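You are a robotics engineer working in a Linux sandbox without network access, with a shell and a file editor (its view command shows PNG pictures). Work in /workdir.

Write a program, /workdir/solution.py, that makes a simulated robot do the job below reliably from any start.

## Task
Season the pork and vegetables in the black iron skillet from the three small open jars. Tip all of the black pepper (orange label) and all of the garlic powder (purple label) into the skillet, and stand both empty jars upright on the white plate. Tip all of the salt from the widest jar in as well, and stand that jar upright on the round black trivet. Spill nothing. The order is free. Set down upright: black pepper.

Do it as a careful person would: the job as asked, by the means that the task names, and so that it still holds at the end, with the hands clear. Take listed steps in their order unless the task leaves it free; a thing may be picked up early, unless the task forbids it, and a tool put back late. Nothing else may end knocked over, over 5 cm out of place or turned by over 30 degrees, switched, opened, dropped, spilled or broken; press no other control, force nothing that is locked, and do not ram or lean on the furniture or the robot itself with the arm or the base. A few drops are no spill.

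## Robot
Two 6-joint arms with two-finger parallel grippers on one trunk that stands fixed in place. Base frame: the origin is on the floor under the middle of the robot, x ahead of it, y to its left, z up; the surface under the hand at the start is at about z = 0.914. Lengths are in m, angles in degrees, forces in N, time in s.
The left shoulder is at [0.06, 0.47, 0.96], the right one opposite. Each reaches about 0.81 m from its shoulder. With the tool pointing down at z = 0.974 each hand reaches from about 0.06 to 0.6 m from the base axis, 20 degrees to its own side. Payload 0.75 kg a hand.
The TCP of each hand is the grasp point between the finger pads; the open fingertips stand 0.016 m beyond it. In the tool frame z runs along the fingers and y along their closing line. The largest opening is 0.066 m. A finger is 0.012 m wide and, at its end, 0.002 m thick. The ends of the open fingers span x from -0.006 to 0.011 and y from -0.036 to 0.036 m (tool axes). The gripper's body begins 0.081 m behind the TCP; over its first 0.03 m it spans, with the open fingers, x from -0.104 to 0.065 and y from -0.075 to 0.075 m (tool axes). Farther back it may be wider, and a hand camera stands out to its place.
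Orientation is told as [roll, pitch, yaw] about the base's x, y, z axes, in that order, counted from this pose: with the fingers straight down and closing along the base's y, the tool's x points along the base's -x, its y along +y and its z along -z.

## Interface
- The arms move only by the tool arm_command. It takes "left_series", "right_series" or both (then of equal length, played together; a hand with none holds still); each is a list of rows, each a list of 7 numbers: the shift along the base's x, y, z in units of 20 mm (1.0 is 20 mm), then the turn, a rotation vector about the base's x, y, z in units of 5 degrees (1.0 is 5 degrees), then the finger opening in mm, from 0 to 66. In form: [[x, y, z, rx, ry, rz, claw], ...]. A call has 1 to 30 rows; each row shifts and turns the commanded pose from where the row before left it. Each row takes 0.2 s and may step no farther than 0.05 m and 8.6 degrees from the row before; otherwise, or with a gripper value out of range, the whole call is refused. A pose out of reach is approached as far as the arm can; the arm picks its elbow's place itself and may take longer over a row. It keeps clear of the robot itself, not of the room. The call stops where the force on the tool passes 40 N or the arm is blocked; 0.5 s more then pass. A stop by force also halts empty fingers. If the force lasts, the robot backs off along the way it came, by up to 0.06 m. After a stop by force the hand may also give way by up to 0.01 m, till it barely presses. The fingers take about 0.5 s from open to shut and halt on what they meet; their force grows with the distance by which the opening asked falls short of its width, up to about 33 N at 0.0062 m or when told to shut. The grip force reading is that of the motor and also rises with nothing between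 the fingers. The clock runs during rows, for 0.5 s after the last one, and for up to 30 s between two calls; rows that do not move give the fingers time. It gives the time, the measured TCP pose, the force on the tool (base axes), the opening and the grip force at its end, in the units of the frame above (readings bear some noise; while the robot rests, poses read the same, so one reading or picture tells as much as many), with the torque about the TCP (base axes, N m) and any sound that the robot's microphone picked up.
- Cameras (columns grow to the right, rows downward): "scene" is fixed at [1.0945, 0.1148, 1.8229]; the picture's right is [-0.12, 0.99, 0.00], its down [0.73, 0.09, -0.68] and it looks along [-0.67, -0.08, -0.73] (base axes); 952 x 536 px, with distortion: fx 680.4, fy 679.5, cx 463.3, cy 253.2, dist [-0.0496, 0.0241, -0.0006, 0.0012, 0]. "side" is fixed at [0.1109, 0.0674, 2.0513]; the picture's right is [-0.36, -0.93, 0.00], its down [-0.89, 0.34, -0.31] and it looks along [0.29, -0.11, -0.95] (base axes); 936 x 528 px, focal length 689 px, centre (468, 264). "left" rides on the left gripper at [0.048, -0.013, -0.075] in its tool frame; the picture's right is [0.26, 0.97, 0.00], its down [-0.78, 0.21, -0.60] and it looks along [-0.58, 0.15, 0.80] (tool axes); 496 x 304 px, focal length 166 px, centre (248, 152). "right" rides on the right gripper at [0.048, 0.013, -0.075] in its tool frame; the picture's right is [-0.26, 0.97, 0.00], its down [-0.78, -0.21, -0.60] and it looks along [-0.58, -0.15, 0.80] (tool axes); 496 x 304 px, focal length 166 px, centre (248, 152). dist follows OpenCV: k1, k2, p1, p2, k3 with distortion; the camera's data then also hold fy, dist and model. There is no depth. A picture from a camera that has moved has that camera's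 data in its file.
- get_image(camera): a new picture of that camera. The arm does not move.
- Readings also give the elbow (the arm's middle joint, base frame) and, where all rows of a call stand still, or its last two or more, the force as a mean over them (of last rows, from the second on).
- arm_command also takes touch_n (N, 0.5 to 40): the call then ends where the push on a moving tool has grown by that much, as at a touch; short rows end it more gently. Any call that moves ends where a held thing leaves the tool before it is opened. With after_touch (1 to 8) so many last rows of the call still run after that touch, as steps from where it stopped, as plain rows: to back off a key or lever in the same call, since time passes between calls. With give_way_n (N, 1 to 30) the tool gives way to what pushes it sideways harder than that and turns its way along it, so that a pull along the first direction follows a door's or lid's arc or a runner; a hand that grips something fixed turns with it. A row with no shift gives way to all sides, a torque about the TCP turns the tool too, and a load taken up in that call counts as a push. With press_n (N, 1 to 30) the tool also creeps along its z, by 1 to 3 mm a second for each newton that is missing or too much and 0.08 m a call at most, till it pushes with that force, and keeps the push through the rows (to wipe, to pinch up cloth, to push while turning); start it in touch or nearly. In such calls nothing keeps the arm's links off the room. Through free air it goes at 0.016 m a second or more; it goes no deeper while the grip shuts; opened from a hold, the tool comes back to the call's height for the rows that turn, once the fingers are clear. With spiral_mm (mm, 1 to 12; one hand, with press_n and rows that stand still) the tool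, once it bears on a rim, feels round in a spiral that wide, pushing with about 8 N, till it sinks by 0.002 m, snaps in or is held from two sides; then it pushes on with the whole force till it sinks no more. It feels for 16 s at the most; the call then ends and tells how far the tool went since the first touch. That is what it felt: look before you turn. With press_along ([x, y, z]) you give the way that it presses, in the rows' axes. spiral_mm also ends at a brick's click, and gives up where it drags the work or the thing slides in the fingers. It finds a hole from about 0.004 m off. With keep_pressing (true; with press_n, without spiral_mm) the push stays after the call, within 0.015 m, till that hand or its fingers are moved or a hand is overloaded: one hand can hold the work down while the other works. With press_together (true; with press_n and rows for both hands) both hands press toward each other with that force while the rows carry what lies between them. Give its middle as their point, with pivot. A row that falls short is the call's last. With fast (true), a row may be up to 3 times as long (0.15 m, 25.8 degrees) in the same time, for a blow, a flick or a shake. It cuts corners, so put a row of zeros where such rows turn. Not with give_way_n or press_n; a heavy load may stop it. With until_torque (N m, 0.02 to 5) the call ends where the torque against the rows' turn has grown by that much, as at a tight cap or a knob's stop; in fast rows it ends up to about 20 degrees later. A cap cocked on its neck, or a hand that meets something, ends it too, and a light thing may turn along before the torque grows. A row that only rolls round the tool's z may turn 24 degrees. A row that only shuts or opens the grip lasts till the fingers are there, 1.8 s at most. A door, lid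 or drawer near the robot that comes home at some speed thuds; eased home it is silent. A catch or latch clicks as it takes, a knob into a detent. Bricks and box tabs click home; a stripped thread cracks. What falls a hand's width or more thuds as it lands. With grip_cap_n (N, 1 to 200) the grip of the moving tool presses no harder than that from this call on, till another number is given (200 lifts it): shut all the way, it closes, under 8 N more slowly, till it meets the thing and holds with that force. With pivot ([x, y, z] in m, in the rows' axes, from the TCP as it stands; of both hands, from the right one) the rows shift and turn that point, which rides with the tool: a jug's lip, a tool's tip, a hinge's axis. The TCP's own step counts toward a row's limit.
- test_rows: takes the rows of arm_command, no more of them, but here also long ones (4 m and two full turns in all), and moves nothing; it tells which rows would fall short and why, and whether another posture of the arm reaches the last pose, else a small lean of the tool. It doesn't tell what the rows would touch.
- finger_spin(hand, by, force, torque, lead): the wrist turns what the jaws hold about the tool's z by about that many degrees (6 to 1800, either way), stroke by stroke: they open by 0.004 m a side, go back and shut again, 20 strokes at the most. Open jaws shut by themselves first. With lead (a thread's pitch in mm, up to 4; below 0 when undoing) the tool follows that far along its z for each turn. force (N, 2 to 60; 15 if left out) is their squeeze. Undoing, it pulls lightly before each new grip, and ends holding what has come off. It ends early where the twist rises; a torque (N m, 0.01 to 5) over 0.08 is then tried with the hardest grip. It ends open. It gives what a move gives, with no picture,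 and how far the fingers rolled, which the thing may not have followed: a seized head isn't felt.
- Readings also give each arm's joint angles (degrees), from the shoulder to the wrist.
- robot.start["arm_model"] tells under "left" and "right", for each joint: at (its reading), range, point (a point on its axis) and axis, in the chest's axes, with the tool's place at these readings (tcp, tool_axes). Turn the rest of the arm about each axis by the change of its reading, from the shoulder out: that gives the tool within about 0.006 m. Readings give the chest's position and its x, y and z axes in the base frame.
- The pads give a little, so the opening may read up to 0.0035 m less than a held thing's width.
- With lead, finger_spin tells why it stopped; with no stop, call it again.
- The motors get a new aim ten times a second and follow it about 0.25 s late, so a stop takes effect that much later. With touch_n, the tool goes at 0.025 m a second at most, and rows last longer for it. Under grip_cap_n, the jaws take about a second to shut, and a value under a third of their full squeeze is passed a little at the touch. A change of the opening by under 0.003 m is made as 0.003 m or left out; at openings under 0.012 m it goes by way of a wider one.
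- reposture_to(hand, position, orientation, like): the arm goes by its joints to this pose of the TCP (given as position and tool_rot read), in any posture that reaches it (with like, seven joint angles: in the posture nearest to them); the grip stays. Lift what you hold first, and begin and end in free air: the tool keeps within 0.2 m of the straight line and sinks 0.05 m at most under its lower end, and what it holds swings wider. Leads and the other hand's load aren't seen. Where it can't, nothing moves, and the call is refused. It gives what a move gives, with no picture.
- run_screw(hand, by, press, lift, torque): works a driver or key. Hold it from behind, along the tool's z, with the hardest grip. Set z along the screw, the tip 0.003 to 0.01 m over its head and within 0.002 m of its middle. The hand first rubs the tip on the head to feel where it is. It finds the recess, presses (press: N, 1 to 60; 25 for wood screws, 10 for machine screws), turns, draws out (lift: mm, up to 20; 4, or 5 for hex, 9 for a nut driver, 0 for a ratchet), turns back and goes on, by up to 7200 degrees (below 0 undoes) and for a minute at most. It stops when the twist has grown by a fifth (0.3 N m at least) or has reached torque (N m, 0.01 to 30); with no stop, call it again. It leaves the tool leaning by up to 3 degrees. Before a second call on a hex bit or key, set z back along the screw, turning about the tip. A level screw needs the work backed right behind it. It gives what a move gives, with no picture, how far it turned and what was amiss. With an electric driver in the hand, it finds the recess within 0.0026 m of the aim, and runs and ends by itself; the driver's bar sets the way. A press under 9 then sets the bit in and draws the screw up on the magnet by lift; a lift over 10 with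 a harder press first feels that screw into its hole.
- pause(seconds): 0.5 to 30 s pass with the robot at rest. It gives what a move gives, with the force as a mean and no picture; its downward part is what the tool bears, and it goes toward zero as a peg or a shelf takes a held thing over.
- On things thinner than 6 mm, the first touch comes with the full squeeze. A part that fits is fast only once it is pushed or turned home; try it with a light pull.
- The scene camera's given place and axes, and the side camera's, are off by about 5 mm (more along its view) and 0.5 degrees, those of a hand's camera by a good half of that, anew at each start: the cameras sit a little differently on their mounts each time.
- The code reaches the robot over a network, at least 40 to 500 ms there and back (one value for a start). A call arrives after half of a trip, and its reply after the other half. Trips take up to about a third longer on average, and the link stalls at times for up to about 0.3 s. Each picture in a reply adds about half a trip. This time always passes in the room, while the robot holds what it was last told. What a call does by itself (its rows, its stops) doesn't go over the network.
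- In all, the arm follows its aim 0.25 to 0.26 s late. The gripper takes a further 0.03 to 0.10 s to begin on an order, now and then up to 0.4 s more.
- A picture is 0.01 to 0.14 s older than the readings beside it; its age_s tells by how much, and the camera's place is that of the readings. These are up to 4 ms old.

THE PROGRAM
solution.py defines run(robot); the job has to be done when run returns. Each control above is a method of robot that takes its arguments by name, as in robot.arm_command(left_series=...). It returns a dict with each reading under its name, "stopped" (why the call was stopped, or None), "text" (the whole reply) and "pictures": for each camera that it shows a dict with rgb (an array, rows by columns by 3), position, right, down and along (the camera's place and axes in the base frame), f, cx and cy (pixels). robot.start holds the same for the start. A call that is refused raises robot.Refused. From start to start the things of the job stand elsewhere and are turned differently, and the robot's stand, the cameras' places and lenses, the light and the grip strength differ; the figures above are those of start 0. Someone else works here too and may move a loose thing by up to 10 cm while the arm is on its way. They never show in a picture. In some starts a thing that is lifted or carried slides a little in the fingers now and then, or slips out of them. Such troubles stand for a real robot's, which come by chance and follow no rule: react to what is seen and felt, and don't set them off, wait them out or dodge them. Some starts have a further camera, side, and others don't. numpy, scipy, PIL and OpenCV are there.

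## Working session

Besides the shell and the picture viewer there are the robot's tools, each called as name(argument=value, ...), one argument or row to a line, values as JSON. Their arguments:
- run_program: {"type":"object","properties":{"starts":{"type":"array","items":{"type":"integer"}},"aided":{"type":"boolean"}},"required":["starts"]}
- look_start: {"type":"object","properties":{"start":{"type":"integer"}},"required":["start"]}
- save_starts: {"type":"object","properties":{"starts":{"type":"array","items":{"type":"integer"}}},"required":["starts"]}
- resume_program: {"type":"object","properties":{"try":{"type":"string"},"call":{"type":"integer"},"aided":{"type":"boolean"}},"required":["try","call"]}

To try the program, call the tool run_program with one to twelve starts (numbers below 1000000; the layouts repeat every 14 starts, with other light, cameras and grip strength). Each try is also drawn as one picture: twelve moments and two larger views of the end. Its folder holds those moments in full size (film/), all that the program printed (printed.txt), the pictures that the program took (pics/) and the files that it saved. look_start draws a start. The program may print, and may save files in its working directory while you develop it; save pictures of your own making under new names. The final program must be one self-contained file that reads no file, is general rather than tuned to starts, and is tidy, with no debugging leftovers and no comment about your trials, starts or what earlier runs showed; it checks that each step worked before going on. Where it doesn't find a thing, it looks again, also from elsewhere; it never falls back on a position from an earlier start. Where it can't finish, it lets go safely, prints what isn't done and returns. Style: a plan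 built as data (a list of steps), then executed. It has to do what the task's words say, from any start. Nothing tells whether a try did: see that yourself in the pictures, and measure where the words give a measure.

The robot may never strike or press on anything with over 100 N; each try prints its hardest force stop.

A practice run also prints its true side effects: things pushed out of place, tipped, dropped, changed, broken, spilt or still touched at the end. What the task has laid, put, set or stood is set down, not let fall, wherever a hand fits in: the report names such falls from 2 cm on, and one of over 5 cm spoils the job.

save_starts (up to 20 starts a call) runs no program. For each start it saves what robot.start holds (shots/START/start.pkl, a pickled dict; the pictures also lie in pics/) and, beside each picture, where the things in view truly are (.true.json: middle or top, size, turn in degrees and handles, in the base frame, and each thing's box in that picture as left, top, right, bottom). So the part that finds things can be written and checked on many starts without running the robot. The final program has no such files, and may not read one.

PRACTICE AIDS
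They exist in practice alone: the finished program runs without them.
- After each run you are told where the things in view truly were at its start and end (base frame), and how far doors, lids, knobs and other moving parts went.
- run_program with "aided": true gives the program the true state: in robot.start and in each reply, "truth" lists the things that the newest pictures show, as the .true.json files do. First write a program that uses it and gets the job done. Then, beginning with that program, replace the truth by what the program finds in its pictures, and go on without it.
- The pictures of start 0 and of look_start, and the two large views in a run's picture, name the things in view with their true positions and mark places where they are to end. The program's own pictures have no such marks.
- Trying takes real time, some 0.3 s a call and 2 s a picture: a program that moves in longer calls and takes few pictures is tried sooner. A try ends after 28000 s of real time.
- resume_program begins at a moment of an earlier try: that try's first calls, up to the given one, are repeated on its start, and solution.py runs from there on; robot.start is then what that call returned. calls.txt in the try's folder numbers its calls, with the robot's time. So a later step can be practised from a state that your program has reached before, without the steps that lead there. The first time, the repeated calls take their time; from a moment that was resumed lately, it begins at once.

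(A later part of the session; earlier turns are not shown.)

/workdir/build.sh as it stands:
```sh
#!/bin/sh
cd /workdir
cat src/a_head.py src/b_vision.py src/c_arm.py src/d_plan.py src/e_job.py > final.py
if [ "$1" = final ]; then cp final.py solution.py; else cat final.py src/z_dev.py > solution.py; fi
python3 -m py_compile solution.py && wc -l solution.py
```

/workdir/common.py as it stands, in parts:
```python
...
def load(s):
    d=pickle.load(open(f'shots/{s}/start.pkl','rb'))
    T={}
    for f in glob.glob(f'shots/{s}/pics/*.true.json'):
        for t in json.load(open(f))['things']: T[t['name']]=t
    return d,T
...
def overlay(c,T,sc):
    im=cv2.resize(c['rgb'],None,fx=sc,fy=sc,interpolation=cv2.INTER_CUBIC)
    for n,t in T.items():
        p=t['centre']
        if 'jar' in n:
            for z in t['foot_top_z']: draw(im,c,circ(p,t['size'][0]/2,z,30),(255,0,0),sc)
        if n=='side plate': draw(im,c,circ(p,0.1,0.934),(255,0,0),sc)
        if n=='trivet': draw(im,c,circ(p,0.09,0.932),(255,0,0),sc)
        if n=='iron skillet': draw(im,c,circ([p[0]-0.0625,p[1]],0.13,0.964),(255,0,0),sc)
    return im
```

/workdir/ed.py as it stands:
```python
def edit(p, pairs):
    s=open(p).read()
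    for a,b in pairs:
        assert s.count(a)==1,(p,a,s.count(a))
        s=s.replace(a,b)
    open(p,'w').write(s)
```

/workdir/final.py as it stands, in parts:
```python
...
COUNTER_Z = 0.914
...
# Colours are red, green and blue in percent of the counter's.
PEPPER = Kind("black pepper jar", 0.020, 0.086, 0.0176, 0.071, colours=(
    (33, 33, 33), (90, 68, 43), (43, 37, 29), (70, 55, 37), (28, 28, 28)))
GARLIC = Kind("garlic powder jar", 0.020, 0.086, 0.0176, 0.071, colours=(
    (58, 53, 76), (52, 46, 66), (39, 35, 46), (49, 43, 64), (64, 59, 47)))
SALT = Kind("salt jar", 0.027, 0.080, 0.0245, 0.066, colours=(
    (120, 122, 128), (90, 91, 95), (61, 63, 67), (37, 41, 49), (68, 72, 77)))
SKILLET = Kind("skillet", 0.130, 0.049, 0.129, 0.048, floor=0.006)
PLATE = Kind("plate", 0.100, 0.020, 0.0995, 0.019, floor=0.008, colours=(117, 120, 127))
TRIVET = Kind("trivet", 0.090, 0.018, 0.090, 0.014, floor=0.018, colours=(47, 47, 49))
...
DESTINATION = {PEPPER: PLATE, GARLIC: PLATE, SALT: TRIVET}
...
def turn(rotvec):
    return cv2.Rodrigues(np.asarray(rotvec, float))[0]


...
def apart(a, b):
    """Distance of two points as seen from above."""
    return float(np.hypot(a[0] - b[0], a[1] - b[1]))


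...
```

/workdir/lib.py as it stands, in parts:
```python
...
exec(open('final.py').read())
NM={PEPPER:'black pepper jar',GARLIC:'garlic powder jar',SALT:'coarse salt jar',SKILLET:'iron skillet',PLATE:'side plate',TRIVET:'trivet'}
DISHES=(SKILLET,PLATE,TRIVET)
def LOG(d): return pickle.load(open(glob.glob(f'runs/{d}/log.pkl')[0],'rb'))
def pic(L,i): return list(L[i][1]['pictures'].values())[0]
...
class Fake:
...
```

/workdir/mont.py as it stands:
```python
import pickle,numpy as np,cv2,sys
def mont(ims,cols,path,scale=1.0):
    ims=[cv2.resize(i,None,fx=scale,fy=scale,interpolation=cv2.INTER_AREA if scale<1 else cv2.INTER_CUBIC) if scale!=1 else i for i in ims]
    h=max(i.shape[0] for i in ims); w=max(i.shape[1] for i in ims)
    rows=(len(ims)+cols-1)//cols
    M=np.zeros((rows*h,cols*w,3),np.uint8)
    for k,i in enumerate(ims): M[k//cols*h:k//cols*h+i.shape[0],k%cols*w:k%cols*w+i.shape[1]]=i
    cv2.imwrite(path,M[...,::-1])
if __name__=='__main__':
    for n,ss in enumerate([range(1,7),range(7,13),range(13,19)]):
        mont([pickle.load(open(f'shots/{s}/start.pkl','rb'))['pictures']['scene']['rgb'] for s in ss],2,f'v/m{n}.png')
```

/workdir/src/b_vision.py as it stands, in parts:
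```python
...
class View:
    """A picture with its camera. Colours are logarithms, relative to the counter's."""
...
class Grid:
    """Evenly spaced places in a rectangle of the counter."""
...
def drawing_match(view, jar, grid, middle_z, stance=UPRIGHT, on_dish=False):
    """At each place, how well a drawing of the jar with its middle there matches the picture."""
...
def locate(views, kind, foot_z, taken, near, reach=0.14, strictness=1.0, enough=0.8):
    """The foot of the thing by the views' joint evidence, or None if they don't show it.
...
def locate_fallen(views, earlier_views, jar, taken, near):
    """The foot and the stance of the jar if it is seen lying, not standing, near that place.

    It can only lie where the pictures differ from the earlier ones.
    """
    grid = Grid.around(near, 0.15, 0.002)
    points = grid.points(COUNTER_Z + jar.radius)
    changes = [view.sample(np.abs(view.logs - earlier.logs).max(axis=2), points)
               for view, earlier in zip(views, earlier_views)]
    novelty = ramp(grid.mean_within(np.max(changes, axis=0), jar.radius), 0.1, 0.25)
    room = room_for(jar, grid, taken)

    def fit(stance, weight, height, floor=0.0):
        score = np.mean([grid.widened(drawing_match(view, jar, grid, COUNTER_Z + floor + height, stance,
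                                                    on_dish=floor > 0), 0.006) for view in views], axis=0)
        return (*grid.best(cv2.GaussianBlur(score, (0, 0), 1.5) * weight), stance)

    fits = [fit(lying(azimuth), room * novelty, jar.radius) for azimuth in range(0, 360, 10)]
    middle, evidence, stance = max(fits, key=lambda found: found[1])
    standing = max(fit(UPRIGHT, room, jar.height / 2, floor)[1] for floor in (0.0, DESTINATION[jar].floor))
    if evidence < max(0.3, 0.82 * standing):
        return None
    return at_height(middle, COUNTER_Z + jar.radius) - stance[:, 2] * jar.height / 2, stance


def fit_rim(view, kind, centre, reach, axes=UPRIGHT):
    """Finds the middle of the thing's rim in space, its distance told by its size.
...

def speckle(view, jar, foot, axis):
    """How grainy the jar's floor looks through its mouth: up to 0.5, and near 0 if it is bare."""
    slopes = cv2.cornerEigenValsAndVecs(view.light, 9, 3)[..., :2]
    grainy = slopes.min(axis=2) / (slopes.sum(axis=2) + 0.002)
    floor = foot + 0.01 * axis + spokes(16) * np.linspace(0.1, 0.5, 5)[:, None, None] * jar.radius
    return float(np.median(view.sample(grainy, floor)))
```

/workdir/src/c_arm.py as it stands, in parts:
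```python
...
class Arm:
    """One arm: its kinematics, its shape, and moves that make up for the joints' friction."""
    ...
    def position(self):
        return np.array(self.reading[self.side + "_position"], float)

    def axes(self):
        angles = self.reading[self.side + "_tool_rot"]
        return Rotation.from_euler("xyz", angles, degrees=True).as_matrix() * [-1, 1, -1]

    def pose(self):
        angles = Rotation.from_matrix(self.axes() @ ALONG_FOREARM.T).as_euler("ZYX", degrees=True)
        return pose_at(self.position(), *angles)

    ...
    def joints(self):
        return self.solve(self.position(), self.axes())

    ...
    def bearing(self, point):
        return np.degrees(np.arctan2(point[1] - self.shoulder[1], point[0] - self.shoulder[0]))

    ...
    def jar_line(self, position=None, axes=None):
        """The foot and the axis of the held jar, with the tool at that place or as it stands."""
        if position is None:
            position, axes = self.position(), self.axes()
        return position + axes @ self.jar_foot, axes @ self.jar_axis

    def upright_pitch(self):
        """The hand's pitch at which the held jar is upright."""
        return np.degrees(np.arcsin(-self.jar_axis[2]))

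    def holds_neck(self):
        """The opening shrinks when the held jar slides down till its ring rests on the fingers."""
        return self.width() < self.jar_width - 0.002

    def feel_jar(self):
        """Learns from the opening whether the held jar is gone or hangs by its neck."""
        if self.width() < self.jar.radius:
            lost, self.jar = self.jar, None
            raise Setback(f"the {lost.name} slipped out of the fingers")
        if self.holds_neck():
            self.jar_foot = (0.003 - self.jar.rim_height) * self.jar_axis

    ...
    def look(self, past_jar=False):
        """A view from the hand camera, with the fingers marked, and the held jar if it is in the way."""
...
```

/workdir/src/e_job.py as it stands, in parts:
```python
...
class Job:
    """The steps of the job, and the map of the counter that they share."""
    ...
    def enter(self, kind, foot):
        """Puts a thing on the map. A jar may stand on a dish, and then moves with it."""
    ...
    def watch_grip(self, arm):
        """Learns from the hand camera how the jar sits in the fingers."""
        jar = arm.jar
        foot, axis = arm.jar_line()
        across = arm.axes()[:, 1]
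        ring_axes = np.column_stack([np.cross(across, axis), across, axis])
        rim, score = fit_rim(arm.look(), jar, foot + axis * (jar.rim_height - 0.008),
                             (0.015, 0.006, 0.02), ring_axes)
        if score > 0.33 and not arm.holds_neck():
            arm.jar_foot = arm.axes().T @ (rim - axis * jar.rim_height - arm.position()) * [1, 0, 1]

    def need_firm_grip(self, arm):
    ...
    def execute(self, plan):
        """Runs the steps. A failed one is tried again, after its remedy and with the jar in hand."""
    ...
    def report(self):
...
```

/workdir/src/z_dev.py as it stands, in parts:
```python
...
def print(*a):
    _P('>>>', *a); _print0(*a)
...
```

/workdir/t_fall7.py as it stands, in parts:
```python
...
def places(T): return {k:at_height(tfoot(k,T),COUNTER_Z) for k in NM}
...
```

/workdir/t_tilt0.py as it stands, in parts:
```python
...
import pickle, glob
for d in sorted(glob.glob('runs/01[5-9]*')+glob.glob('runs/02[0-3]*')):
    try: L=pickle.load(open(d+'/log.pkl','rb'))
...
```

View /workdir/v/a.png

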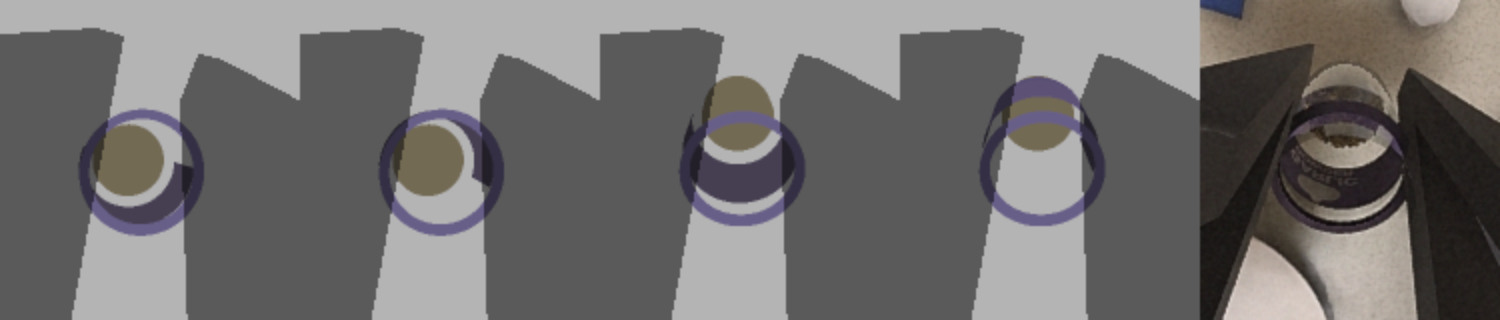

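```bash
cd /workdir && cat > e2.py <<'E'
from ed import edit
edit('src/b_vision.py', [
("""def speckle(view, jar, foot, axis):
""", '''def fit_lean(view, jar, rim, stance):
    """The axis of a jar that hangs from its rim and may have swung about the stance's second axis."""
    def fit(lean):
        leaning = turn(stance[:, 1] * np.radians(lean)) @ stance
        middle = rim - leaning[:, 2] * (jar.rim_height - jar.height / 2)
        grid = Grid(middle - 0.003, middle + 0.0035, 0.001)
        return drawing_match(view, jar, grid, middle[2], leaning).max() - 0.003 * abs(lean), leaning[:, 2]

    return max(map(fit, range(-32, 33, 4)), key=lambda found: found[0])[1]


def speckle(view, jar, foot, axis):
'''),
])
edit('src/e_job.py', [
('''        """Learns from the hand camera how the jar sits in the fingers."""
        jar = arm.jar
        foot, axis = arm.jar_line()
        across = arm.axes()[:, 1]
        ring_axes = np.column_stack([np.cross(across, axis), across, axis])
        rim, score = fit_rim(arm.look(), jar, foot + axis * (jar.rim_height - 0.008),
                             (0.015, 0.006, 0.02), ring_axes)
        if score > 0.33 and not arm.holds_neck():
            arm.jar_foot = arm.axes().T @ (rim - axis * jar.rim_height - arm.position()) * [1, 0, 1]
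''', '''        """Learns from the hand camera how the jar sits in the fingers; by its neck it may hang askew."""
        jar, view = arm.jar, arm.look()
        foot, axis = arm.jar_line()
        across = arm.axes()[:, 1]
        stance = np.column_stack([np.cross(across, axis), across, axis])
        rim, score = fit_rim(view, jar, foot + axis * (jar.rim_height - 0.008),
                             (0.022 if arm.holds_neck() else 0.015, 0.006, 0.02), stance)
        if score > 0.33 and arm.holds_neck():
            arm.jar_axis = arm.axes().T @ fit_lean(view, jar, rim, stance)
            arm.feel_jar()
        elif score > 0.33:
            arm.jar_foot = arm.axes().T @ (rim - axis * jar.rim_height - arm.position()) * [1, 0, 1]
'''),
])
E
python3 e2.py && ./build.sh && cat > mk_res.py <<'E'
"""mk_res.py START body-file: writes src/x_res3.py, a resume harness with the start embedded."""
import sys, pickle, base64, cv2, numpy as np
from common import load
s, body = sys.argv[1], open(sys.argv[2]).read()
d, T = load(s)
d = {k: v for k, v in d.items() if k not in ('text', 'truth')}
d['pictures'] = {n: {**p, 'rgb': cv2.imencode('.jpg', np.asarray(p['rgb']), [cv2.IMWRITE_JPEG_QUALITY, 92])[1].tobytes()} for n, p in d['pictures'].items() if n in ('scene', 'side')}
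def plain(x):
    if isinstance(x, dict): return {k: plain(v) for k, v in x.items()}
    if isinstance(x, np.ndarray): return x.tolist()
    if isinstance(x, (list, tuple)): return [plain(v) for v in x]
    return x
NM = {'PEPPER':'black pepper jar','GARLIC':'garlic powder jar','SALT':'coarse salt jar','SKILLET':'iron skillet','PLATE':'side plate','TRIVET':'trivet'}
for k, n in NM.items(): print(k, T[n]['centre'], T[n]['yaw'])
open('src/x_res3.py', 'w').write('''
import base64
_S0 = _pk.loads(base64.b64decode("%s"))
for _v in _S0['pictures'].values(): _v['rgb'] = cv2.imdecode(np.frombuffer(_v['rgb'], np.uint8), 1)
def _run0(robot):
    now = robot.start
    robot.start = _S0
    job = Job(robot)
    first = [View(_S0['pictures'][n]) for n in job.cameras]
    for kind in (PLATE, SKILLET, TRIVET, GARLIC, PEPPER, SALT):
        job.enter(kind, locate(first, kind, COUNTER_Z, job.places, np.zeros(3), 0.95))
    for jar, dish in DESTINATION.items():
        job.hands[jar] = min(job.arms, key=lambda arm: apart(arm.shoulder, job.places[dish]))
    for a in job.arms: a.reading = now
    job.first_views = first
%s
    job.report()
''' % (base64.b64encode(pickle.dumps(plain(d), 3)).decode(), ''.join('    ' + l + '\n' for l in body.splitlines())))
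E
cat > body1.txt <<'E'
arm = job.arms[0]
job.origins[GARLIC] = job.places.pop(GARLIC)
arm.jar, arm.claw, arm.jar_width, arm.aim = GARLIC, 0.0, 0.037, arm.pose()
arm.sense = np.sign(arm.aim[3] - arm.bearing(arm.aim))
arm.aim[5] = 180 * arm.sense
arm.jar_axis = np.array([np.cos(np.radians(50)), 0, -np.sin(np.radians(50))])
arm.feel_jar(); job.watch_grip(arm); print('pitch', arm.upright_pitch(), arm.aim)
job.execute([(s, GARLIC) for s in ('put_back', 'retrieve', 'take', 'withdraw')])
E
```

```text
1361 solution.py
```

save_starts(
  starts=[208],
)

```text
shots/208: start.pkl, pics/000_scene.true.json, pics/000_right.true.json, pics/000_left.true.json, pics/000_side.true.json
```

```bash
cd /workdir && python3 mk_res.py 208 body1.txt && cat final.py src/z_dev.py src/x_res3.py > solution.py && python3 -m py_compile solution.py && echo ok
```

```text
PEPPER [0.594, 0.393, 0.957] -19.0
GARLIC [0.595, 0.268, 0.957] -108.0
SALT [0.613, -0.148, 0.954] 81.0
SKILLET [0.573, 0.05, 0.945] 0.0
PLATE [0.428, 0.333, 0.924] -93.0
TRIVET [0.429, -0.198, 0.923] 86.0
ok
```

resume_program(
  try="024_start208",
  call=26,
  aided=true,
)

```text
start 208: the program ran to its end; ended at 152 s after 43 calls; force stops 0; side effects: garlic jar is still touched; picture: runs/030_start208/film.png
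truly, at the start (base frame, m): coarse salt jar middle [0.613, -0.148, 0.954], turned 81.0 degrees; iron skillet middle [0.573, 0.05, 0.945], turned 0.0 degrees; trivet middle [0.429, -0.198, 0.923], turned 86.0 degrees; garlic powder jar middle [0.595, 0.268, 0.957], turned -108.0 degrees; side plate middle [0.428, 0.333, 0.924], turned -93.0 degrees; black pepper jar middle [0.594, 0.393, 0.957], turned -19.0 degrees; oven mode dial middle [0.317, -0.58, 0.812], turned to 0.0 degrees (shut 0.0, open 270.0); rice glass middle [0.49, -0.7, 0.96], turned -90.0 degrees; carrot slice middle [0.46, 0.05, 0.925], turned -90.0 degrees; smoked pork chunk middle [0.509, 0.097, 0.928], turned -90.0 degrees; smoked pork chunk middle [0.471, -0.001, 0.928], turned -90.0 degrees; onion piece middle [0.521, -0.004, 0.925], turned -83.0 degrees; onion sliver middle [0.561, 0.069, 0.923], turned -90.0 degrees; rear left burner knob middle [0.669, -0.443, 0.925], turned to 0.0 degrees (shut 0.0, open 150.0); onion piece middle [0.539, 0.004, 0.922], turned -90.0 degrees; front left burner knob middle [0.669, -0.543, 0.925], turned to 0.0 degrees (shut 0.0, open 150.0)
truly, at the end (base frame, m): coarse salt jar middle [0.613, -0.148, 0.954], turned 81.0 degrees; iron skillet middle [0.573, 0.05, 0.945], turned 0.0 degrees; trivet middle [0.429, -0.198, 0.923], turned 86.0 degrees; garlic powder jar middle [0.42, 0.472, 1.181], turned -78.0 degrees; side plate middle [0.428, 0.333, 0.924], turned -93.0 degrees; black pepper jar middle [0.594, 0.393, 0.957], turned -19.0 degrees; oven mode dial middle [0.317, -0.58, 0.812], turned to 0.0 degrees (shut 0.0, open 270.0); rice glass middle [0.49, -0.7, 0.96], turned -90.0 degrees; pot holder middle [0.753, 0.433, 0.917], its own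 corners [[0.652, 0.525, 0.917], [0.66, 0.338, 0.917], [0.847, 0.344, 0.917], [0.84, 0.531, 0.917]], 100% lying open; rear left burner knob middle [0.669, -0.443, 0.925], turned to 0.0 degrees (shut 0.0, open 150.0); front left burner knob middle [0.669, -0.543, 0.925], turned to 0.0 degrees (shut 0.0, open 150.0)
truly, parts that move: oven mode dial turns from 0 (shut) to 270 (open) degrees: 0 at the start, 0 to 0 on the way, 0 at the end; rear left burner knob turns from 0 (shut) to 150 (open) degrees: 0 at the start, 0 to 0 on the way, 0 at the end; front left burner knob turns from 0 (shut) to 150 (open) degrees: 0 at the start, 0 to 0 on the way, 0 at the end
pitch 70.00000000000003 [  0.5969   0.2679   1.0656  -0.5123  50.5973 180.    ]
Not done: the black pepper jar is not emptied; the garlic powder jar is not emptied; the salt jar is not emptied; the black pepper jar does not stand on the plate; the garlic powder jar does not stand on the plate; the salt jar does not stand on the trivet
```

```bash
cd /workdir && cut -c1-175 runs/030_start208/out.txt | head -60
```

```text
1 watch_grip/look pic left
      TRUE garlic powder jar [0.592, 0.266, 1.04] tilt 22
      fit garlic powder jar s0.50 shift [-17.8  -1.9  -2.1] err [-13.    0.   -4.5]
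      grip ok height 68.0 true 73.6 foot [-23.2574   0.      63.8991]
>>> pitch 70.00000000000003 [  0.5969   0.2679   1.0656  -0.5123  50.5973 180.    ]
2 put_back/update_map/fixed_views pic scene
3 put_back/update_map/fixed_views pic side
      locate plate None err None
4 put_back/swing/follow t63.3 l 12 d [-24.3  15.3   9.6] at [0.568  0.284  1.0995] F [-22.2, 8.1, -12.4] w 0.027 
      TRUE garlic powder jar [0.554, 0.283, 1.073] tilt 5
5 put_back/move/follow t65.7 l 9 d [ 27.5  -8.3 -84.5] at [0.5947 0.2753 1.018 ] F [-5.7, 1.8, 2.5] w 0.027 
      TRUE garlic powder jar [0.58, 0.274, 0.992] tilt 3
6 put_back/set_down/move/follow t66.7 l 2 d [  2.1  -4.  -14.1] at [0.5983 0.2726 1.0046] F [2.3, -0.6, 6.8] w 0.027 
      TRUE garlic powder jar [0.584, 0.272, 0.978] tilt 3
7 put_back/set_down/move/follow t68.3 l 5 d [-1.3  2.8 17.7] at [0.5977 0.2737 0.9967] F [23.8, -10.8, 3.2] w 0.027 
      TRUE garlic powder jar [0.583, 0.273, 0.97] tilt 3
8 put_back/set_down/move/follow t69.1 l 1 d [-0.  -1.1 -0.9] at [0.5977 0.2734 0.9952] F [24.9, -11.8, 2.8] w 0.027 
      TRUE garlic powder jar [0.583, 0.273, 0.968] tilt 3
9 put_back/set_down/move/follow t70.1 l 2 d [ 0.3 -0.5 -5.1] at [0.5974 0.2734 0.9906] F [24.8, -11.4, 3.5] w 0.027 
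      TRUE garlic powder jar [0.583, 0.273, 0.964] tilt 3
10 put_back/set_down/move/follow t71.3 l 3 d [  1.8  -0.5 -10.9] at [0.5986 0.2736 0.9907] F [16.6, -6.2, 4.3] w 0.027 
11 put_back/set_down/move/follow t72.6 l 3 d [ -0.8   1.4 -11.6] at [0.5969 0.2726 0.9865] F [8.8, -4.7, 4.2] w 0.027 
      TRUE garlic powder jar [0.582, 0.272, 0.96] tilt 3
12 put_back/set_down/move/follow t73.4 l 1 d [ 1.4  1.8 -1.8] at [0.5969 0.2747 0.9864] F [-18.1, 7.5, -5.5] w 0.027 
      TRUE garlic powder jar [0.582, 0.274, 0.96] tilt 3
13 put_back/set_down/move/follow t74.4 l 2 d [ 0.1 -3.5 -4.3] at [0.5987 0.2733 0.9859] F [2.6, 0.4, 5.2] w 0.027 
      TRUE garlic powder jar [0.584, 0.272, 0.959] tilt 3
14 put_back/set_down/move/follow t75.4 l 2 d [-1.   0.1 -6.4] at [0.6001 0.2726 0.9842] F [8.2, -3.1, 9.0] w 0.0266 
15 put_back/set_down/move/follow t76.4 l 2 d [-2.   1.9 -7. ] at [0.5997 0.2718 0.9836] F [19.5, -9.1, 17.1] w 0.0266 
16 put_back/set_down/move/follow t77.6 l 3 d [-2.6  2.6 -7.7] at [0.5979 0.2725 0.9838] F [12.4, -8.3, 16.2] w 0.0266 
17 put_back/set_down/set_claw t79.0 l 5 d [0. 0. 0.] at [0.5979 0.2726 0.9842] F [-1.2, 1.0, -1.2] w 0.0395 
      TRUE garlic powder jar [0.585, 0.271, 0.957] tilt 0
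18 put_back/set_down/move/follow t81.7 l 10 d [-24.6  -1.3  92.9] at [0.5723 0.2755 1.0324] F [5.0, -1.5, -5.8] w 0.0657 
19 put_back/rise/move/follow t82.9 l 3 d [ 2.8 -1.4 17.4] at [0.5708 0.2754 1.0731] F [-19.6, 9.8, -8.7] w 0.0657 
20 retrieve/park/follow t89.5 l 30 d [-107.5  -80.9   53.6] at [0.4699 0.1914 1.1117] F [-1.2, 1.5, -7.9] w 0.0657 
21 retrieve/park/follow t96.1 l 30 d [-173.7  -51.    53.9] at [0.2958 0.1356 1.1715] F [-0.8, 2.3, -9.0] w 0.0657 
22 retrieve/park/follow t99.7 l 15 d [-40.2   1.   13.4] at [0.2551 0.1365 1.1844] F [1.7, 0.5, -8.0] w 0.0657 
23 retrieve/fixed_views pic scene
24 retrieve/fixed_views pic side
25 take/need/update_map/fixed_views pic scene
26 take/need/update_map/fixed_views pic side
27 take/face/hover/swing/follow t121.2 l 30 d [135.6  18.4 -55.4] at [0.3885 0.1556 1.1289] F [14.0, -16.5, 12.2] w 0.0657 
28 take/face/hover/swing/follow t128.0 l 30 d [148.   98.6 -49.4] at [0.5368 0.2567 1.0743] F [13.2, -8.0, 2.4] w 0.0657 
29 take/face/hover/swing/follow t130.9 l 11 d [17.  20.6 -6.6] at [0.5537 0.2772 1.0675] F [17.8, -9.6, 4.4] w 0.0657 
30 take/face/hover/need_unmoved/update_map/fixed_views pic scene
31 take/face/hover/need_unmoved/update_map/fixed_views pic side
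      locate garlic powder jar None err None
32 take/face/hover/look pic left
      locate garlic powder jar [0.584  0.2675 0.914 ] err [-1. -4.  0.]
      fit garlic powder jar s0.65 shift [-1.9  1.1  2.3] err [-3.  -2.4  2.3]
33 take/close_on/move/follow t137.3 l 4 d [-24.9  -9.9 -47.8] at [0.5298 0.2696 1.0226] F [15.5, -8.2, 1.1] w 0.0657 
34 take/close_on/sight/look pic left
      fit garlic powder jar s0.83 shift [-2.   2.   2.3] err [-5.  -0.4  4.5]
35 take/close_on/move/follow t139.1 l 3 d [ 18.7   0.5 -28.9] at [0.5405 0.2712 1.0067] F [-12.8, 6.4, -1.6] w 0.0657 
36 take/close_on/move/follow t139.9 l 1 d [ 0.6  0.4 -2.8] at [0.542  0.2717 1.0047] F [-13.0, 7.6, -2.9] w 0.0657 
37 take/close_on/sight/look pic left
      fit garlic powder jar s0.85 shift [0.1 0.7 0. ] err [-4.9  0.2  4.5]
38 take/close_on/move/follow t142.6 l 8 d [ 40.5  -0.3 -47.5] at [0.5807 0.2724 0.9555] F [-12.5, 7.0, 0.7] w 0.0657 
39 take/close_on/sight/look pic left
      fit garlic powder jar s0.88 shift [ 0.6  0.4 -1.7] err [-4.2  0.6  2.8]
```

```bash
cd /workdir && cat > body2.txt <<'E'
job.execute([(s, GARLIC) for s in ('retrieve', 'take', 'tip', 'stand', 'withdraw', 'check')])
E
python3 mk_res.py 208 body2.txt >/dev/null && cat final.py src/z_dev.py src/x_res3.py > solution.py && python3 -m py_compile solution.py && echo ok
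```

```text
ok
```

resume_program(
  try="024_start208",
  call=42,
  aided=true,
)

```text
start 208: the program ran to its end; ended at 352 s after 105 calls; force stops 0; side effects: none; picture: runs/031_start208/film.png
truly, at the start (base frame, m): coarse salt jar middle [0.613, -0.148, 0.954], turned 81.0 degrees; iron skillet middle [0.573, 0.05, 0.945], turned 0.0 degrees; trivet middle [0.429, -0.198, 0.923], turned 86.0 degrees; garlic powder jar middle [0.595, 0.268, 0.957], turned -108.0 degrees; side plate middle [0.428, 0.333, 0.924], turned -93.0 degrees; black pepper jar middle [0.594, 0.393, 0.957], turned -19.0 degrees; oven mode dial middle [0.317, -0.58, 0.812], turned to 0.0 degrees (shut 0.0, open 270.0); rice glass middle [0.49, -0.7, 0.96], turned -90.0 degrees; carrot slice middle [0.46, 0.05, 0.925], turned -90.0 degrees; smoked pork chunk middle [0.509, 0.097, 0.928], turned -90.0 degrees; smoked pork chunk middle [0.471, -0.001, 0.928], turned -90.0 degrees; onion piece middle [0.521, -0.004, 0.925], turned -83.0 degrees; onion sliver middle [0.561, 0.069, 0.923], turned -90.0 degrees; rear left burner knob middle [0.669, -0.443, 0.925], turned to 0.0 degrees (shut 0.0, open 150.0); onion piece middle [0.539, 0.004, 0.922], turned -90.0 degrees; front left burner knob middle [0.669, -0.543, 0.925], turned to 0.0 degrees (shut 0.0, open 150.0)
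truly, at the end (base frame, m): coarse salt jar middle [0.613, -0.148, 0.954], turned 81.0 degrees; iron skillet middle [0.573, 0.05, 0.945], turned 0.0 degrees; trivet middle [0.429, -0.198, 0.923], turned 86.0 degrees; garlic powder jar middle [0.463, 0.293, 0.963], turned 62.0 degrees; side plate middle [0.428, 0.333, 0.924], turned -93.0 degrees; black pepper jar middle [0.594, 0.393, 0.957], turned -19.0 degrees; carrot slice middle [0.46, 0.05, 0.925], turned -90.0 degrees; smoked pork chunk middle [0.471, -0.001, 0.928], turned -90.0 degrees; smoked pork chunk middle [0.509, 0.097, 0.928], turned -90.0 degrees; rice glass middle [0.49, -0.7, 0.96], turned -90.0 degrees; oven mode dial middle [0.317, -0.58, 0.812], turned to 0.0 degrees (shut 0.0, open 270.0); onion piece middle [0.521, -0.004, 0.925], turned -83.0 degrees; onion piece middle [0.539, 0.004, 0.922], turned -90.0 degrees; onion sliver middle [0.561, 0.069, 0.923], turned -90.0 degrees; rear left burner knob middle [0.669, -0.443, 0.925], turned to 0.0 degrees (shut 0.0, open 150.0)
truly, parts that move: oven mode dial turns from 0 (shut) to 270 (open) degrees: 0 at the start, 0 to 0 on the way, 0 at the end; rear left burner knob turns from 0 (shut) to 150 (open) degrees: 0 at the start, 0 to 0 on the way, 0 at the end; front left burner knob turns from 0 (shut) to 150 (open) degrees: 0 at the start, 0 to 0 on the way, 0 at the end; pepper mill crank turns from 0 (shut) to 360 (open) degrees: 0 at the start, 0 to 0 on the way, 0 at the end
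retrieve, garlic powder jar: the left arm fell short of its goal
take, garlic powder jar: not found: garlic powder jar
Not done: the black pepper jar is not emptied; the salt jar is not emptied; the black pepper jar does not stand on the plate; the salt jar does not stand on the trivet
```

```bash
cd /workdir && grep -v "pic \|      locate" runs/031_start208/out.txt | cut -c1-165 | head -64
```

```text
1 retrieve/park/follow t85.1 l 30 d [-90.2 -81.7  25.6] at [0.4537 0.1891 1.1198] F [-12.6, 11.6, -10.3] w 0.0657 
2 retrieve/park/follow t91.7 l 30 d [-171.4  -52.5   61.5] at [0.2846 0.1353 1.1818] F [-6.8, 11.3, -9.7] w 0.0657 
3 retrieve/park/follow t92.7 l 11 d [-29.7   0.6  12.5] at [0.2818 0.1336 1.178 ] F [7.4, -11.0, 11.2] w 0.0657 
>>> retrieve, garlic powder jar: the left arm fell short of its goal
6 take/face/hover/swing/follow t102.1 l 30 d [136.8  37.8 -41.8] at [0.4187 0.1675 1.1259] F [17.2, -16.6, 12.1] w 0.0657 
7 take/face/hover/swing/follow t108.8 l 30 d [125.3  99.3 -45.3] at [0.5435 0.2697 1.0767] F [11.6, -6.0, -0.4] w 0.0657 
8 take/face/hover/swing/follow t110.6 l 6 d [ 7.5 10.3 -3.5] at [0.5516 0.2802 1.0742] F [12.3, -6.8, 1.6] w 0.0657 
14 take/face/hover/need/park/follow t125.1 l 30 d [-91.4 -90.9  20.3] at [0.4571 0.1952 1.1106] F [-12.4, 12.1, -10.1] w 0.0657 
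15 take/face/hover/need/park/follow t131.7 l 30 d [-172.6  -57.1   60.5] at [0.2859 0.1349 1.1707] F [-6.4, 11.6, -11.6] w 0.0657 
16 take/face/hover/need/park/follow t134.6 l 11 d [-29.8  -0.1  12.1] at [0.2592 0.1334 1.1787] F [4.8, -6.5, 7.6] w 0.0657 
19 take/face/hover/need/swing/follow t143.7 l 30 d [48.  50.9  8.3] at [0.3074 0.1803 1.1822] F [10.7, -15.2, 13.7] w 0.0657 
20 take/face/hover/need/swing/follow t150.3 l 30 d [42.  76.9 -7.2] at [0.3492 0.2592 1.1782] F [7.4, -10.1, 7.8] w 0.0657 
21 take/face/hover/need/swing/follow t152.7 l 9 d [ 2.5 10.4 -2. ] at [0.351  0.2697 1.1763] F [7.6, -9.3, 8.8] w 0.0657 
23 take/face/hover/need/swing/follow t159.6 l 14 d [ 67.  197.3  -6.7] at [0.419  0.4706 1.171 ] F [11.7, -4.4, 7.1] w 0.0657 
25 take/face/hover/need/swing/follow t166.2 l 14 d [169.3  -1.6  -9.8] at [0.5842 0.4682 1.1635] F [-17.9, 2.3, -11.5] w 0.0657 
27 take/face/hover/need/swing/follow t172.4 l 14 d [-105.9 -295.2   24.4] at [0.485  0.1694 1.1708] F [6.4, -4.3, -2.2] w 0.0657 
29 take/face/hover/need/park/follow t183.2 l 30 d [-79.3 -31.5 -25.8] at [0.4    0.1442 1.1633] F [-9.7, 12.4, -10.7] w 0.0657 
30 take/face/hover/need/park/follow t189.8 l 30 d [-126.    -7.3   11.8] at [0.2754 0.1358 1.1756] F [-9.4, 14.5, -15.4] w 0.0657 
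31 take/face/hover/need/park/follow t192.7 l 11 d [-20.5   2.8   4.7] at [0.2555 0.1378 1.1814] F [4.5, -7.6, 9.4] w 0.0657 
32 take/face/hover/need/swing/follow t199.3 r 30 d [ 55.6 116.4   0.2] at [ 0.3564 -0.3538  1.1574] F [5.0, 1.8, 5.9] w 0.0661 
33 take/face/hover/need/swing/follow t203.7 r 19 d [-3.9 87.3 14. ] at [ 0.3515 -0.2673  1.1721] F [0.9, -1.3, 2.7] w 0.0661 
35 take/face/hover/need/swing/follow t210.3 r 14 d [  72.3 -200.8  -10.5] at [ 0.4224 -0.4665  1.1629] F [1.1, 2.2, 7.1] w 0.0661 
37 take/face/hover/need/swing/follow t215.6 r 14 d [161.   -2.7   6.3] at [ 0.5847 -0.4677  1.1648] F [-18.2, -2.1, -11.5] w 0.0661 
39 take/face/hover/need/swing/follow t220.0 r 14 d [-106.1  293.9   17.5] at [ 0.4842 -0.1731  1.1693] F [-1.3, -3.3, -8.9] w 0.0661 
41 take/face/hover/need/park/follow t229.6 r 30 d [ -85.9 -229.4  -10.4] at [ 0.3989 -0.4038  1.171 ] F [13.3, 4.7, 7.7] w 0.0661 
42 take/face/hover/need/park/follow t234.4 r 21 d [-99.4 -65.7  -4.6] at [ 0.2986 -0.471   1.1691] F [11.3, 1.1, 8.8] w 0.0661 
>>> take, garlic powder jar: not found: garlic powder jar
45 retrieve/swing/follow t252.8 l 28 d [241.8 154.7 -90.5] at [0.4974 0.2903 1.0772] F [15.6, -7.8, 4.1] w 0.0657 
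46 retrieve/close_on/move/follow t254.6 l 6 d [  4.6  -7.6 -93.2] at [0.4988 0.2872 1.0013] F [1.0, 0.5, 6.4] w 0.0657 
      fit garlic powder jar s0.39 shift [-14.5  -9.   24. ] err [-37.3   3.3 -20. ]
48 retrieve/close_on/move/follow t256.5 l 4 d [-10.5 -11.2  48.3] at [0.4888 0.2756 1.0275] F [2.5, 0.1, -8.3] w 0.0657 
      fit garlic powder jar s0.36 shift [-2.5 -1.1  3.9] err [-39.8   2.2 -16.2]
50 retrieve/close_on/move/follow t258.7 l 3 d [ 13.2  -2.7 -33.1] at [0.4987 0.2733 1.0135] F [-8.8, 3.5, 1.5] w 0.0657 
      fit garlic powder jar s0.41 shift [ 0.   0.1 -1.8] err [-39.8   2.3 -17.9]
52 retrieve/close_on/move/follow t261.4 l 8 d [ 38.5  -6.8 -52.3] at [0.5339 0.2669 0.9572] F [-11.8, 6.3, 0.6] w 0.0657 
53 retrieve/close_on/move/follow t262.2 l 1 d [ 3.  -0.5  4.1] at [0.5383 0.2658 0.9609] F [-13.0, 6.8, -0.1] w 0.0657 
      fit garlic powder jar s0.67 shift [ 6.   1.1 -6.9] err [-33.8   3.4 -24.9]
55 retrieve/close_on/move/follow t263.4 l 1 d [ 6.   0.8 -5.3] at [0.5441 0.2676 0.9558] F [-12.7, 5.1, -0.4] w 0.0657 
      fit garlic powder jar s0.68 shift [0.8 0.3 0.3] err [-33.    3.8 -24.6]
57 retrieve/close_on/set_claw t265.6 l 5 d [0. 0. 0.] at [0.5455 0.2683 0.9561] F [-10.2, 5.5, 1.4] w 0.0391 
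58 retrieve/move/follow t272.2 l 30 d [ -6.1   1.5 125.6] at [0.5471 0.2665 1.0636] F [18.4, -9.5, 4.5] w 0.0391 
      TRUE garlic powder jar [0.558, 0.273, 1.055] tilt 38
59 retrieve/move/follow t275.1 l 11 d [-0.1 -0.  -0.1] at [0.5467 0.2667 1.0649] F [12.6, -7.6, -0.9] w 0.0391 
      TRUE garlic powder jar [0.561, 0.268, 1.062] tilt 9
      fit garlic powder jar s0.79 shift [0.1 0.1 7.3] err [-10.2  -0.5   8.7]
      grip ok height 41.0 true 49.9 foot [-29.774   -0.      28.2662]
63 tip/hover/swing/follow t280.2 l 12 d [ -43.2 -203.7   12.7] at [0.4997 0.0673 1.0921] F [-12.7, 13.5, -6.4] w 0.0391 
      TRUE garlic powder jar [0.513, 0.061, 1.089] tilt 12
      fit skillet s0.59 shift [ -3.5 -11.5   4. ] err [-6.3 -0.1  4. ]
67 tip/move/follow t286.6 l 16 d [  3.8 -62.9 -11.5] at [0.5053 0.0005 1.0844] F [1.3, -0.2, 3.9] w 0.0391 
      TRUE garlic powder jar [0.52, 0.001, 1.084] tilt 72
68 tip/move/follow t291.6 l 22 d [ 7.3 46.5  6.8] at [0.512  0.0464 1.0918] F [0.9, -2.6, 5.1] w 0.0391 
      TRUE garlic powder jar [0.524, 0.039, 1.091] tilt 149
70 tip/move/follow t300.8 l 30 d [-19.8  14.4  28.8] at [0.4938 0.0556 1.0897] F [1.5, -2.1, -8.8] w 0.0391 
      TRUE garlic powder jar [0.508, 0.05, 1.086] tilt 11
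71 tip/move/follow t301.7 l 1 d [-0.5  7.5 -0.1] at [0.4934 0.0635 1.0898] F [1.5, -2.9, -8.5] w 0.0391 
      TRUE garlic powder jar [0.507, 0.057, 1.086] tilt 8
74 stand/hover/swing/follow t309.2 l 24 d [-179.4  253.2  -40. ] at [0.3124 0.32   1.0792] F [6.8, -9.0, 2.4] w 0.0391 
      TRUE garlic powder jar [0.328, 0.32, 1.078] tilt 14
      fit plate s0.79 shift [-5.1 -4.6  4.8] err [-9.1 -5.6  4.8]
78 stand/move/follow t315.8 l 21 d [123.6 -25.4 -78.3] at [0.4348 0.2978 1.0085] F [-0.3, -0.6, 6.8] w 0.0391 
      TRUE garlic powder jar [0.45, 0.297, 1.006] tilt 12
      fit garlic powder jar s0.74 shift [0.6 0.5 7.2] err [-11.9   0.9   8.7]
      grip ok height 41.7 true 50.5 foot [-30.0398  -0.      29.1166]
```

```bash
cd /workdir && python3 - <<'E'
from lib import *
L=LOG('031_start208')
for i in (1,2,3,14,15,16,31): print(i,L[i][1]['left_joint angles'], L[i][1]['left_tool_rot'])
print(L[3][1]['text'][:500])
d,T=load(208); print(d['left_joint angles'], d['left_position'], d['left_tool_rot'])
print(np.degrees(Arm(Fake(d),'left').home), np.degrees(Arm(Fake(d),'left').joints()))
import glob
for s in sorted(int(x.split('/')[1]) for x in glob.glob('shots/*'))[:14]:
    d,T=load(s); print(s, d['left_joint angles'], d['right_joint angles'], d['left_position'])
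E
```

```text
1 [42.4, 12.9, 0.0, 65.2, -16.9, 83.4, -64.9] [24.0, 7.1, -104.9]
2 [56.5, 20.6, 0.0, 36.9, -1.0, 125.7, 41.8] [2.8, 1.8, -14.1]
3 [56.6, 20.6, 0.0, 37.7, 0.0, 125.6, 43.9] [2.8, 2.8, -12.6]
14 [40.7, 14.0, 0.0, 64.7, -14.7, 84.7, -67.0] [21.1, 6.7, -105.6]
15 [56.6, 18.1, 0.0, 43.2, -1.4, 121.3, 41.3] [2.6, 1.1, -14.6]
16 [59.0, 18.3, 0.0, 41.4, 1.1, 125.7, 58.4] [4.1, 3.5, -1.0]
31 [59.0, 16.5, 0.0, 43.6, 1.3, 124.8, 60.2] [3.6, 3.4, 0.7]
t: 92.7
left_position: [0.2818, 0.1336, 1.178]
left_tool_rot: [2.8, 2.8, -12.6]
left_contact_force: [7.4, -11.0, 11.2]
left_moment: [0.26, 0.1, 0.01]
left_width: 0.0657
left_grasp_force: 0.0
left_joint angles: [56.6, 20.6, 0.0, 37.7, 0.0, 125.6, 43.9]
left_elbow: [0.149, 0.3352, 1.22]
left hand out of reach, approached as far as the arm can: row 2 (row 2: joint 5 at its end (1 is at the shoulder); short by 0.004 m and 2.0 degrees)
right_position: [0.3002, -0.47, 1.1588]
right_tool_rot: [0.0, 0.4
[59.5, 13.2, 0.0, 41.6, 0.0, 125.6, 59.4] [0.2478, 0.1505, 1.211] [0.4, 0.2, -0.1]
[-59.5699  65.5695  38.       0.038  120.     -59.4473] [-59.5699  65.5695  30.539    0.038  125.4767 -59.4473]
0 [0.0, -19.2, 0.0, 90.8, 0.0, 108.9, 0.1] [-0.1, -19.2, 0.0, 90.7, 0.1, 108.9, -0.2] [0.3006, 0.4697, 1.1578]
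1 [49.2, 9.1, 0.0, 47.7, 0.2, 123.8, 49.1] [0.0, -19.3, 0.0, 90.7, 0.0, 108.9, -0.2] [0.2917, 0.201, 1.2116]
2 [49.2, 8.7, 0.0, 48.4, 0.0, 123.6, 49.1] [0.0, -19.2, 0.0, 90.8, -0.1, 108.9, 0.1] [0.2914, 0.2023, 1.2107]
3 [-0.1, -19.2, 0.0, 90.8, 0.1, 108.9, -0.2] [-0.1, -19.2, 0.0, 90.7, 0.0, 108.9, 0.0] [0.3006, 0.4702, 1.1577]
4 [0.1, -19.2, 0.0, 90.8, -0.1, 108.9, 0.1] [0.0, -19.3, 0.0, 90.7, 0.1, 108.9, 0.2] [0.3008, 0.4696, 1.1582]
5 [-0.1, -19.3, 0.0, 90.8, 0.0, 108.9, -0.2] [0.1, -19.3, 0.0, 90.7, 0.1, 108.9, 0.1] [0.3004, 0.4703, 1.1579]
6 [59.5, 13.6, 0.0, 41.3, 0.1, 125.6, 59.4] [0.0, -19.3, 0.0, 90.8, -0.1, 108.9, -0.2] [0.2491, 0.149, 1.2102]
7 [-0.1, -19.2, 0.0, 90.8, 0.1, 108.9, -0.2] [0.0, -19.3, 0.0, 90.8, 0.1, 108.9, -0.2] [0.3005, 0.4703, 1.158]
8 [-0.1, -19.2, 0.0, 90.8, 0.1, 108.9, -0.2] [0.0, -19.3, 0.0, 90.8, -0.1, 108.9, -0.2] [0.3007, 0.47, 1.158]
9 [59.5, 13.5, 0.0, 41.5, 0.0, 125.5, 59.4] [-0.1, -19.3, 0.0, 90.7, 0.0, 108.9, -0.2] [0.2491, 0.1497, 1.2103]
10 [49.1, 7.8, 0.0, 49.5, 0.0, 123.3, 49.0] [0.0, -19.3, 0.0, 90.8, -0.1, 108.9, 0.1] [0.2892, 0.2051, 1.2114]
11 [0.1, -19.2, 0.0, 90.8, -0.1, 108.9, 0.1] [0.0, -19.3, 0.0, 90.7, 0.1, 108.9, 0.1] [0.3005, 0.47, 1.1582]
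12 [48.9, 3.0, 0.0, 55.9, 0.0, 121.6, 48.8] [-0.1, -19.3, 0.0, 90.7, 0.1, 108.9, -0.2] [0.2769, 0.221, 1.2119]
13 [0.1, -19.3, 0.0, 90.8, -0.1, 108.9, 0.1] [0.1, -19.3, 0.0, 90.7, 0.0, 108.9, 0.0] [0.3002, 0.47, 1.1579]
```

```bash
cd /workdir && python3 - <<'E'
from common import *
ims=[]
for s in (208,1,9,10,12,0):
    d,T=load(s); ims.append(cv2.resize(np.asarray(d['pictures']['side']['rgb'])[...,::-1],(624,352),interpolation=cv2.INTER_AREA))
cv2.imwrite('v/a.png',np.vstack([np.hstack(ims[:3]),np.hstack(ims[3:])]))
E
```

```text
(no output)
```

View /workdir/v/a.png

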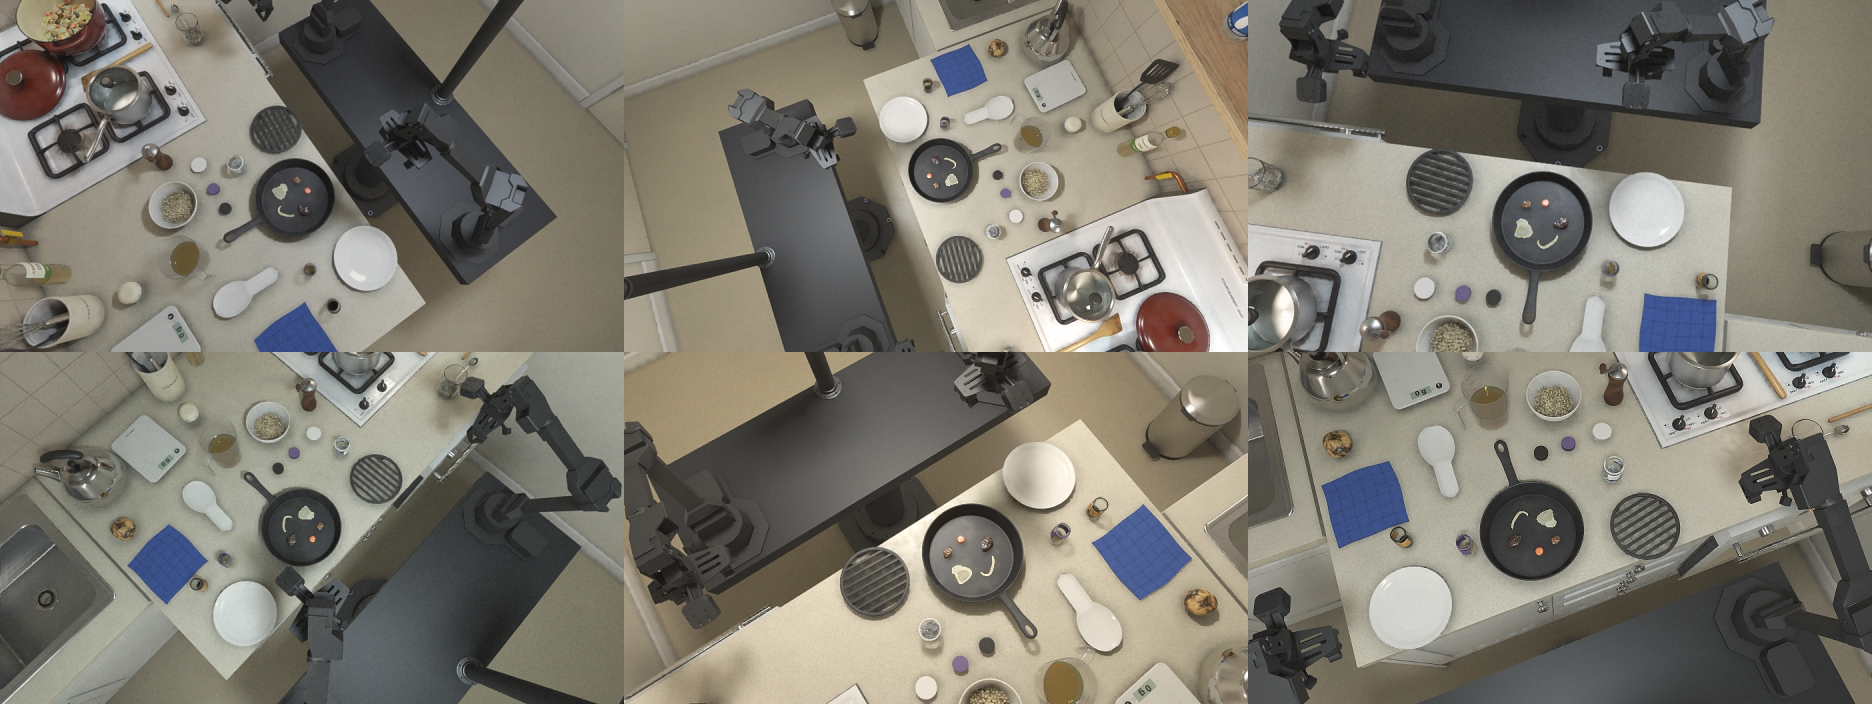

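```bash
cd /workdir && python3 - <<'E'
from lib import *
import re
from collections import Counter
C=Counter(); n=0
for d in sorted(glob.glob('runs/01[5-9]*')+glob.glob('runs/02[0-3]*')+glob.glob('runs/03*')):
    try: L=pickle.load(open(d+'/log.pkl','rb'))
    except Exception: continue
    n+=1
    for i,(t,r) in enumerate(L):
        if i and 'left_position' in r:
            for l in r['text'].split('\n'):
                if not re.match(r'(t|left_|right_|chest|truth|\[|$)',l):
                    key=re.sub(r'[-\d.]+','#',l)[:60]
                    C[key]+=1
                    if 'reach' in l: print(d[5:],i,t,l[l.find('can:')+4:][:110], r['stopped'])
print(n,C.most_common(12))
d,T=load(0); print(np.degrees(Arm(Fake(d),'left').joints()))
E
```

```text
015_start12 20 retrieve/park/follow  row 8 (row 8: joint 5 at its end (1 is at the shoulder); short by 0.004 m and 1.0 degrees) None
015_start12 126 _take/take/need/park/follow  row 4 (row 4: joint 5 at its end (1 is at the shoulder); short by 0.003 m and 2.0 degrees) None
015_start13 192 put_back/set_down/set_claw  row 1 (row 1: the arm can't take that pose from this posture; short by 0.0 m and 3.0 degrees) None
015_start2 14 retrieve/park/follow  row 30 (row 30: joint 5 at its end (1 is at the shoulder); short by 0.008 m and 2.0 degrees) None
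015_start2 15 retrieve/park/follow  row 2 (row 2: joint 5 at its end (1 is at the shoulder); short by 0.006 m and 2.0 degrees) None
015_start2 86 retrieve/park/follow  row 5 (row 5: joint 5 at its end (1 is at the shoulder); short by 0.005 m and 2.0 degrees) None
016_start0 197 stand/set_down/set_claw  row 1 (row 1: the arm can't take that pose from this posture; short by 0.0 m and 3.0 degrees) None
017_start1 124 withdraw/park/follow  row 2 (row 2: joint 5 at its end (1 is at the shoulder); short by 0.004 m and 2.0 degrees) None
017_start2 71 withdraw/park/follow  row 29 (row 29: joint 5 at its end (1 is at the shoulder); short by 0.005 m and 2.0 degrees) None
017_start2 72 withdraw/park/follow  row 4 (row 4: joint 5 at its end (1 is at the shoulder); short by 0.004 m and 1.0 degrees) None
017_start2 122 withdraw/park/follow  row 3 (row 3: joint 5 at its end (1 is at the shoulder); short by 0.006 m and 2.0 degrees) None
018_start6 112 withdraw/park/follow  row 28 (row 28: joint 5 at its end (1 is at the shoulder); short by 0.006 m and 2.0 degrees) None
019_start1 141 withdraw/park/follow  row 2 (row 2: joint 5 at its end (1 is at the shoulder); short by 0.004 m and 1.0 degrees) None
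019_start11 225 stand/set_down/set_claw  row 1 (row 1: the arm can't take that pose from this posture; short by 0.0 m and 3.0 degrees) None
023_start13 155 stand/set_down/set_claw  row 1 (row 1: the arm can't take that pose from this posture; short by 0.0 m and 3.0 degrees) None
023_start9 108 withdraw/park/follow  row 9 (row 9: joint 5 at its end (1 is at the shoulder); short by 0.003 m and 1.0 degrees) None
030_start208 17 put_back/set_down/set_claw  row 1 (row 1: the arm can't take that pose from this posture; short by 0.0 m and 4.0 degrees) None
031_start208 3 retrieve/park/follow  row 2 (row 2: joint 5 at its end (1 is at the shoulder); short by 0.004 m and 2.0 degrees) None
031_start208 16 take/face/hover/need/park/follow  row 11 (row 11: joint 5 at its end (1 is at the shoulder); short by 0.003 m and 1.0 degrees) None
37 [("left joints allow a turn about the tool's z of: [#, #]", 2770), ("right joints allow a turn about the tool's z of: [#, #]", 1727), ('stops so far: #, the hardest at # N', 59), ('stops so far: #', 46), ('left hand out of reach, approached as far as the arm can: ro', 16), ('stopped in row # (right hand): the force on the tool passed ', 5), ('right hand out of reach, approached as far as the arm can: r', 3), ('stopped in row # (left hand): the held thing left the tool; ', 3), ('heard: thud', 1), ('stopped in row # (right hand): the held thing left the tool;', 1), ('stopped in row # (left hand): the arm was blocked (hand on s', 1)]
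[ -0.0229  97.9613  79.5665  -0.0011 108.8948  -0.1233]
```

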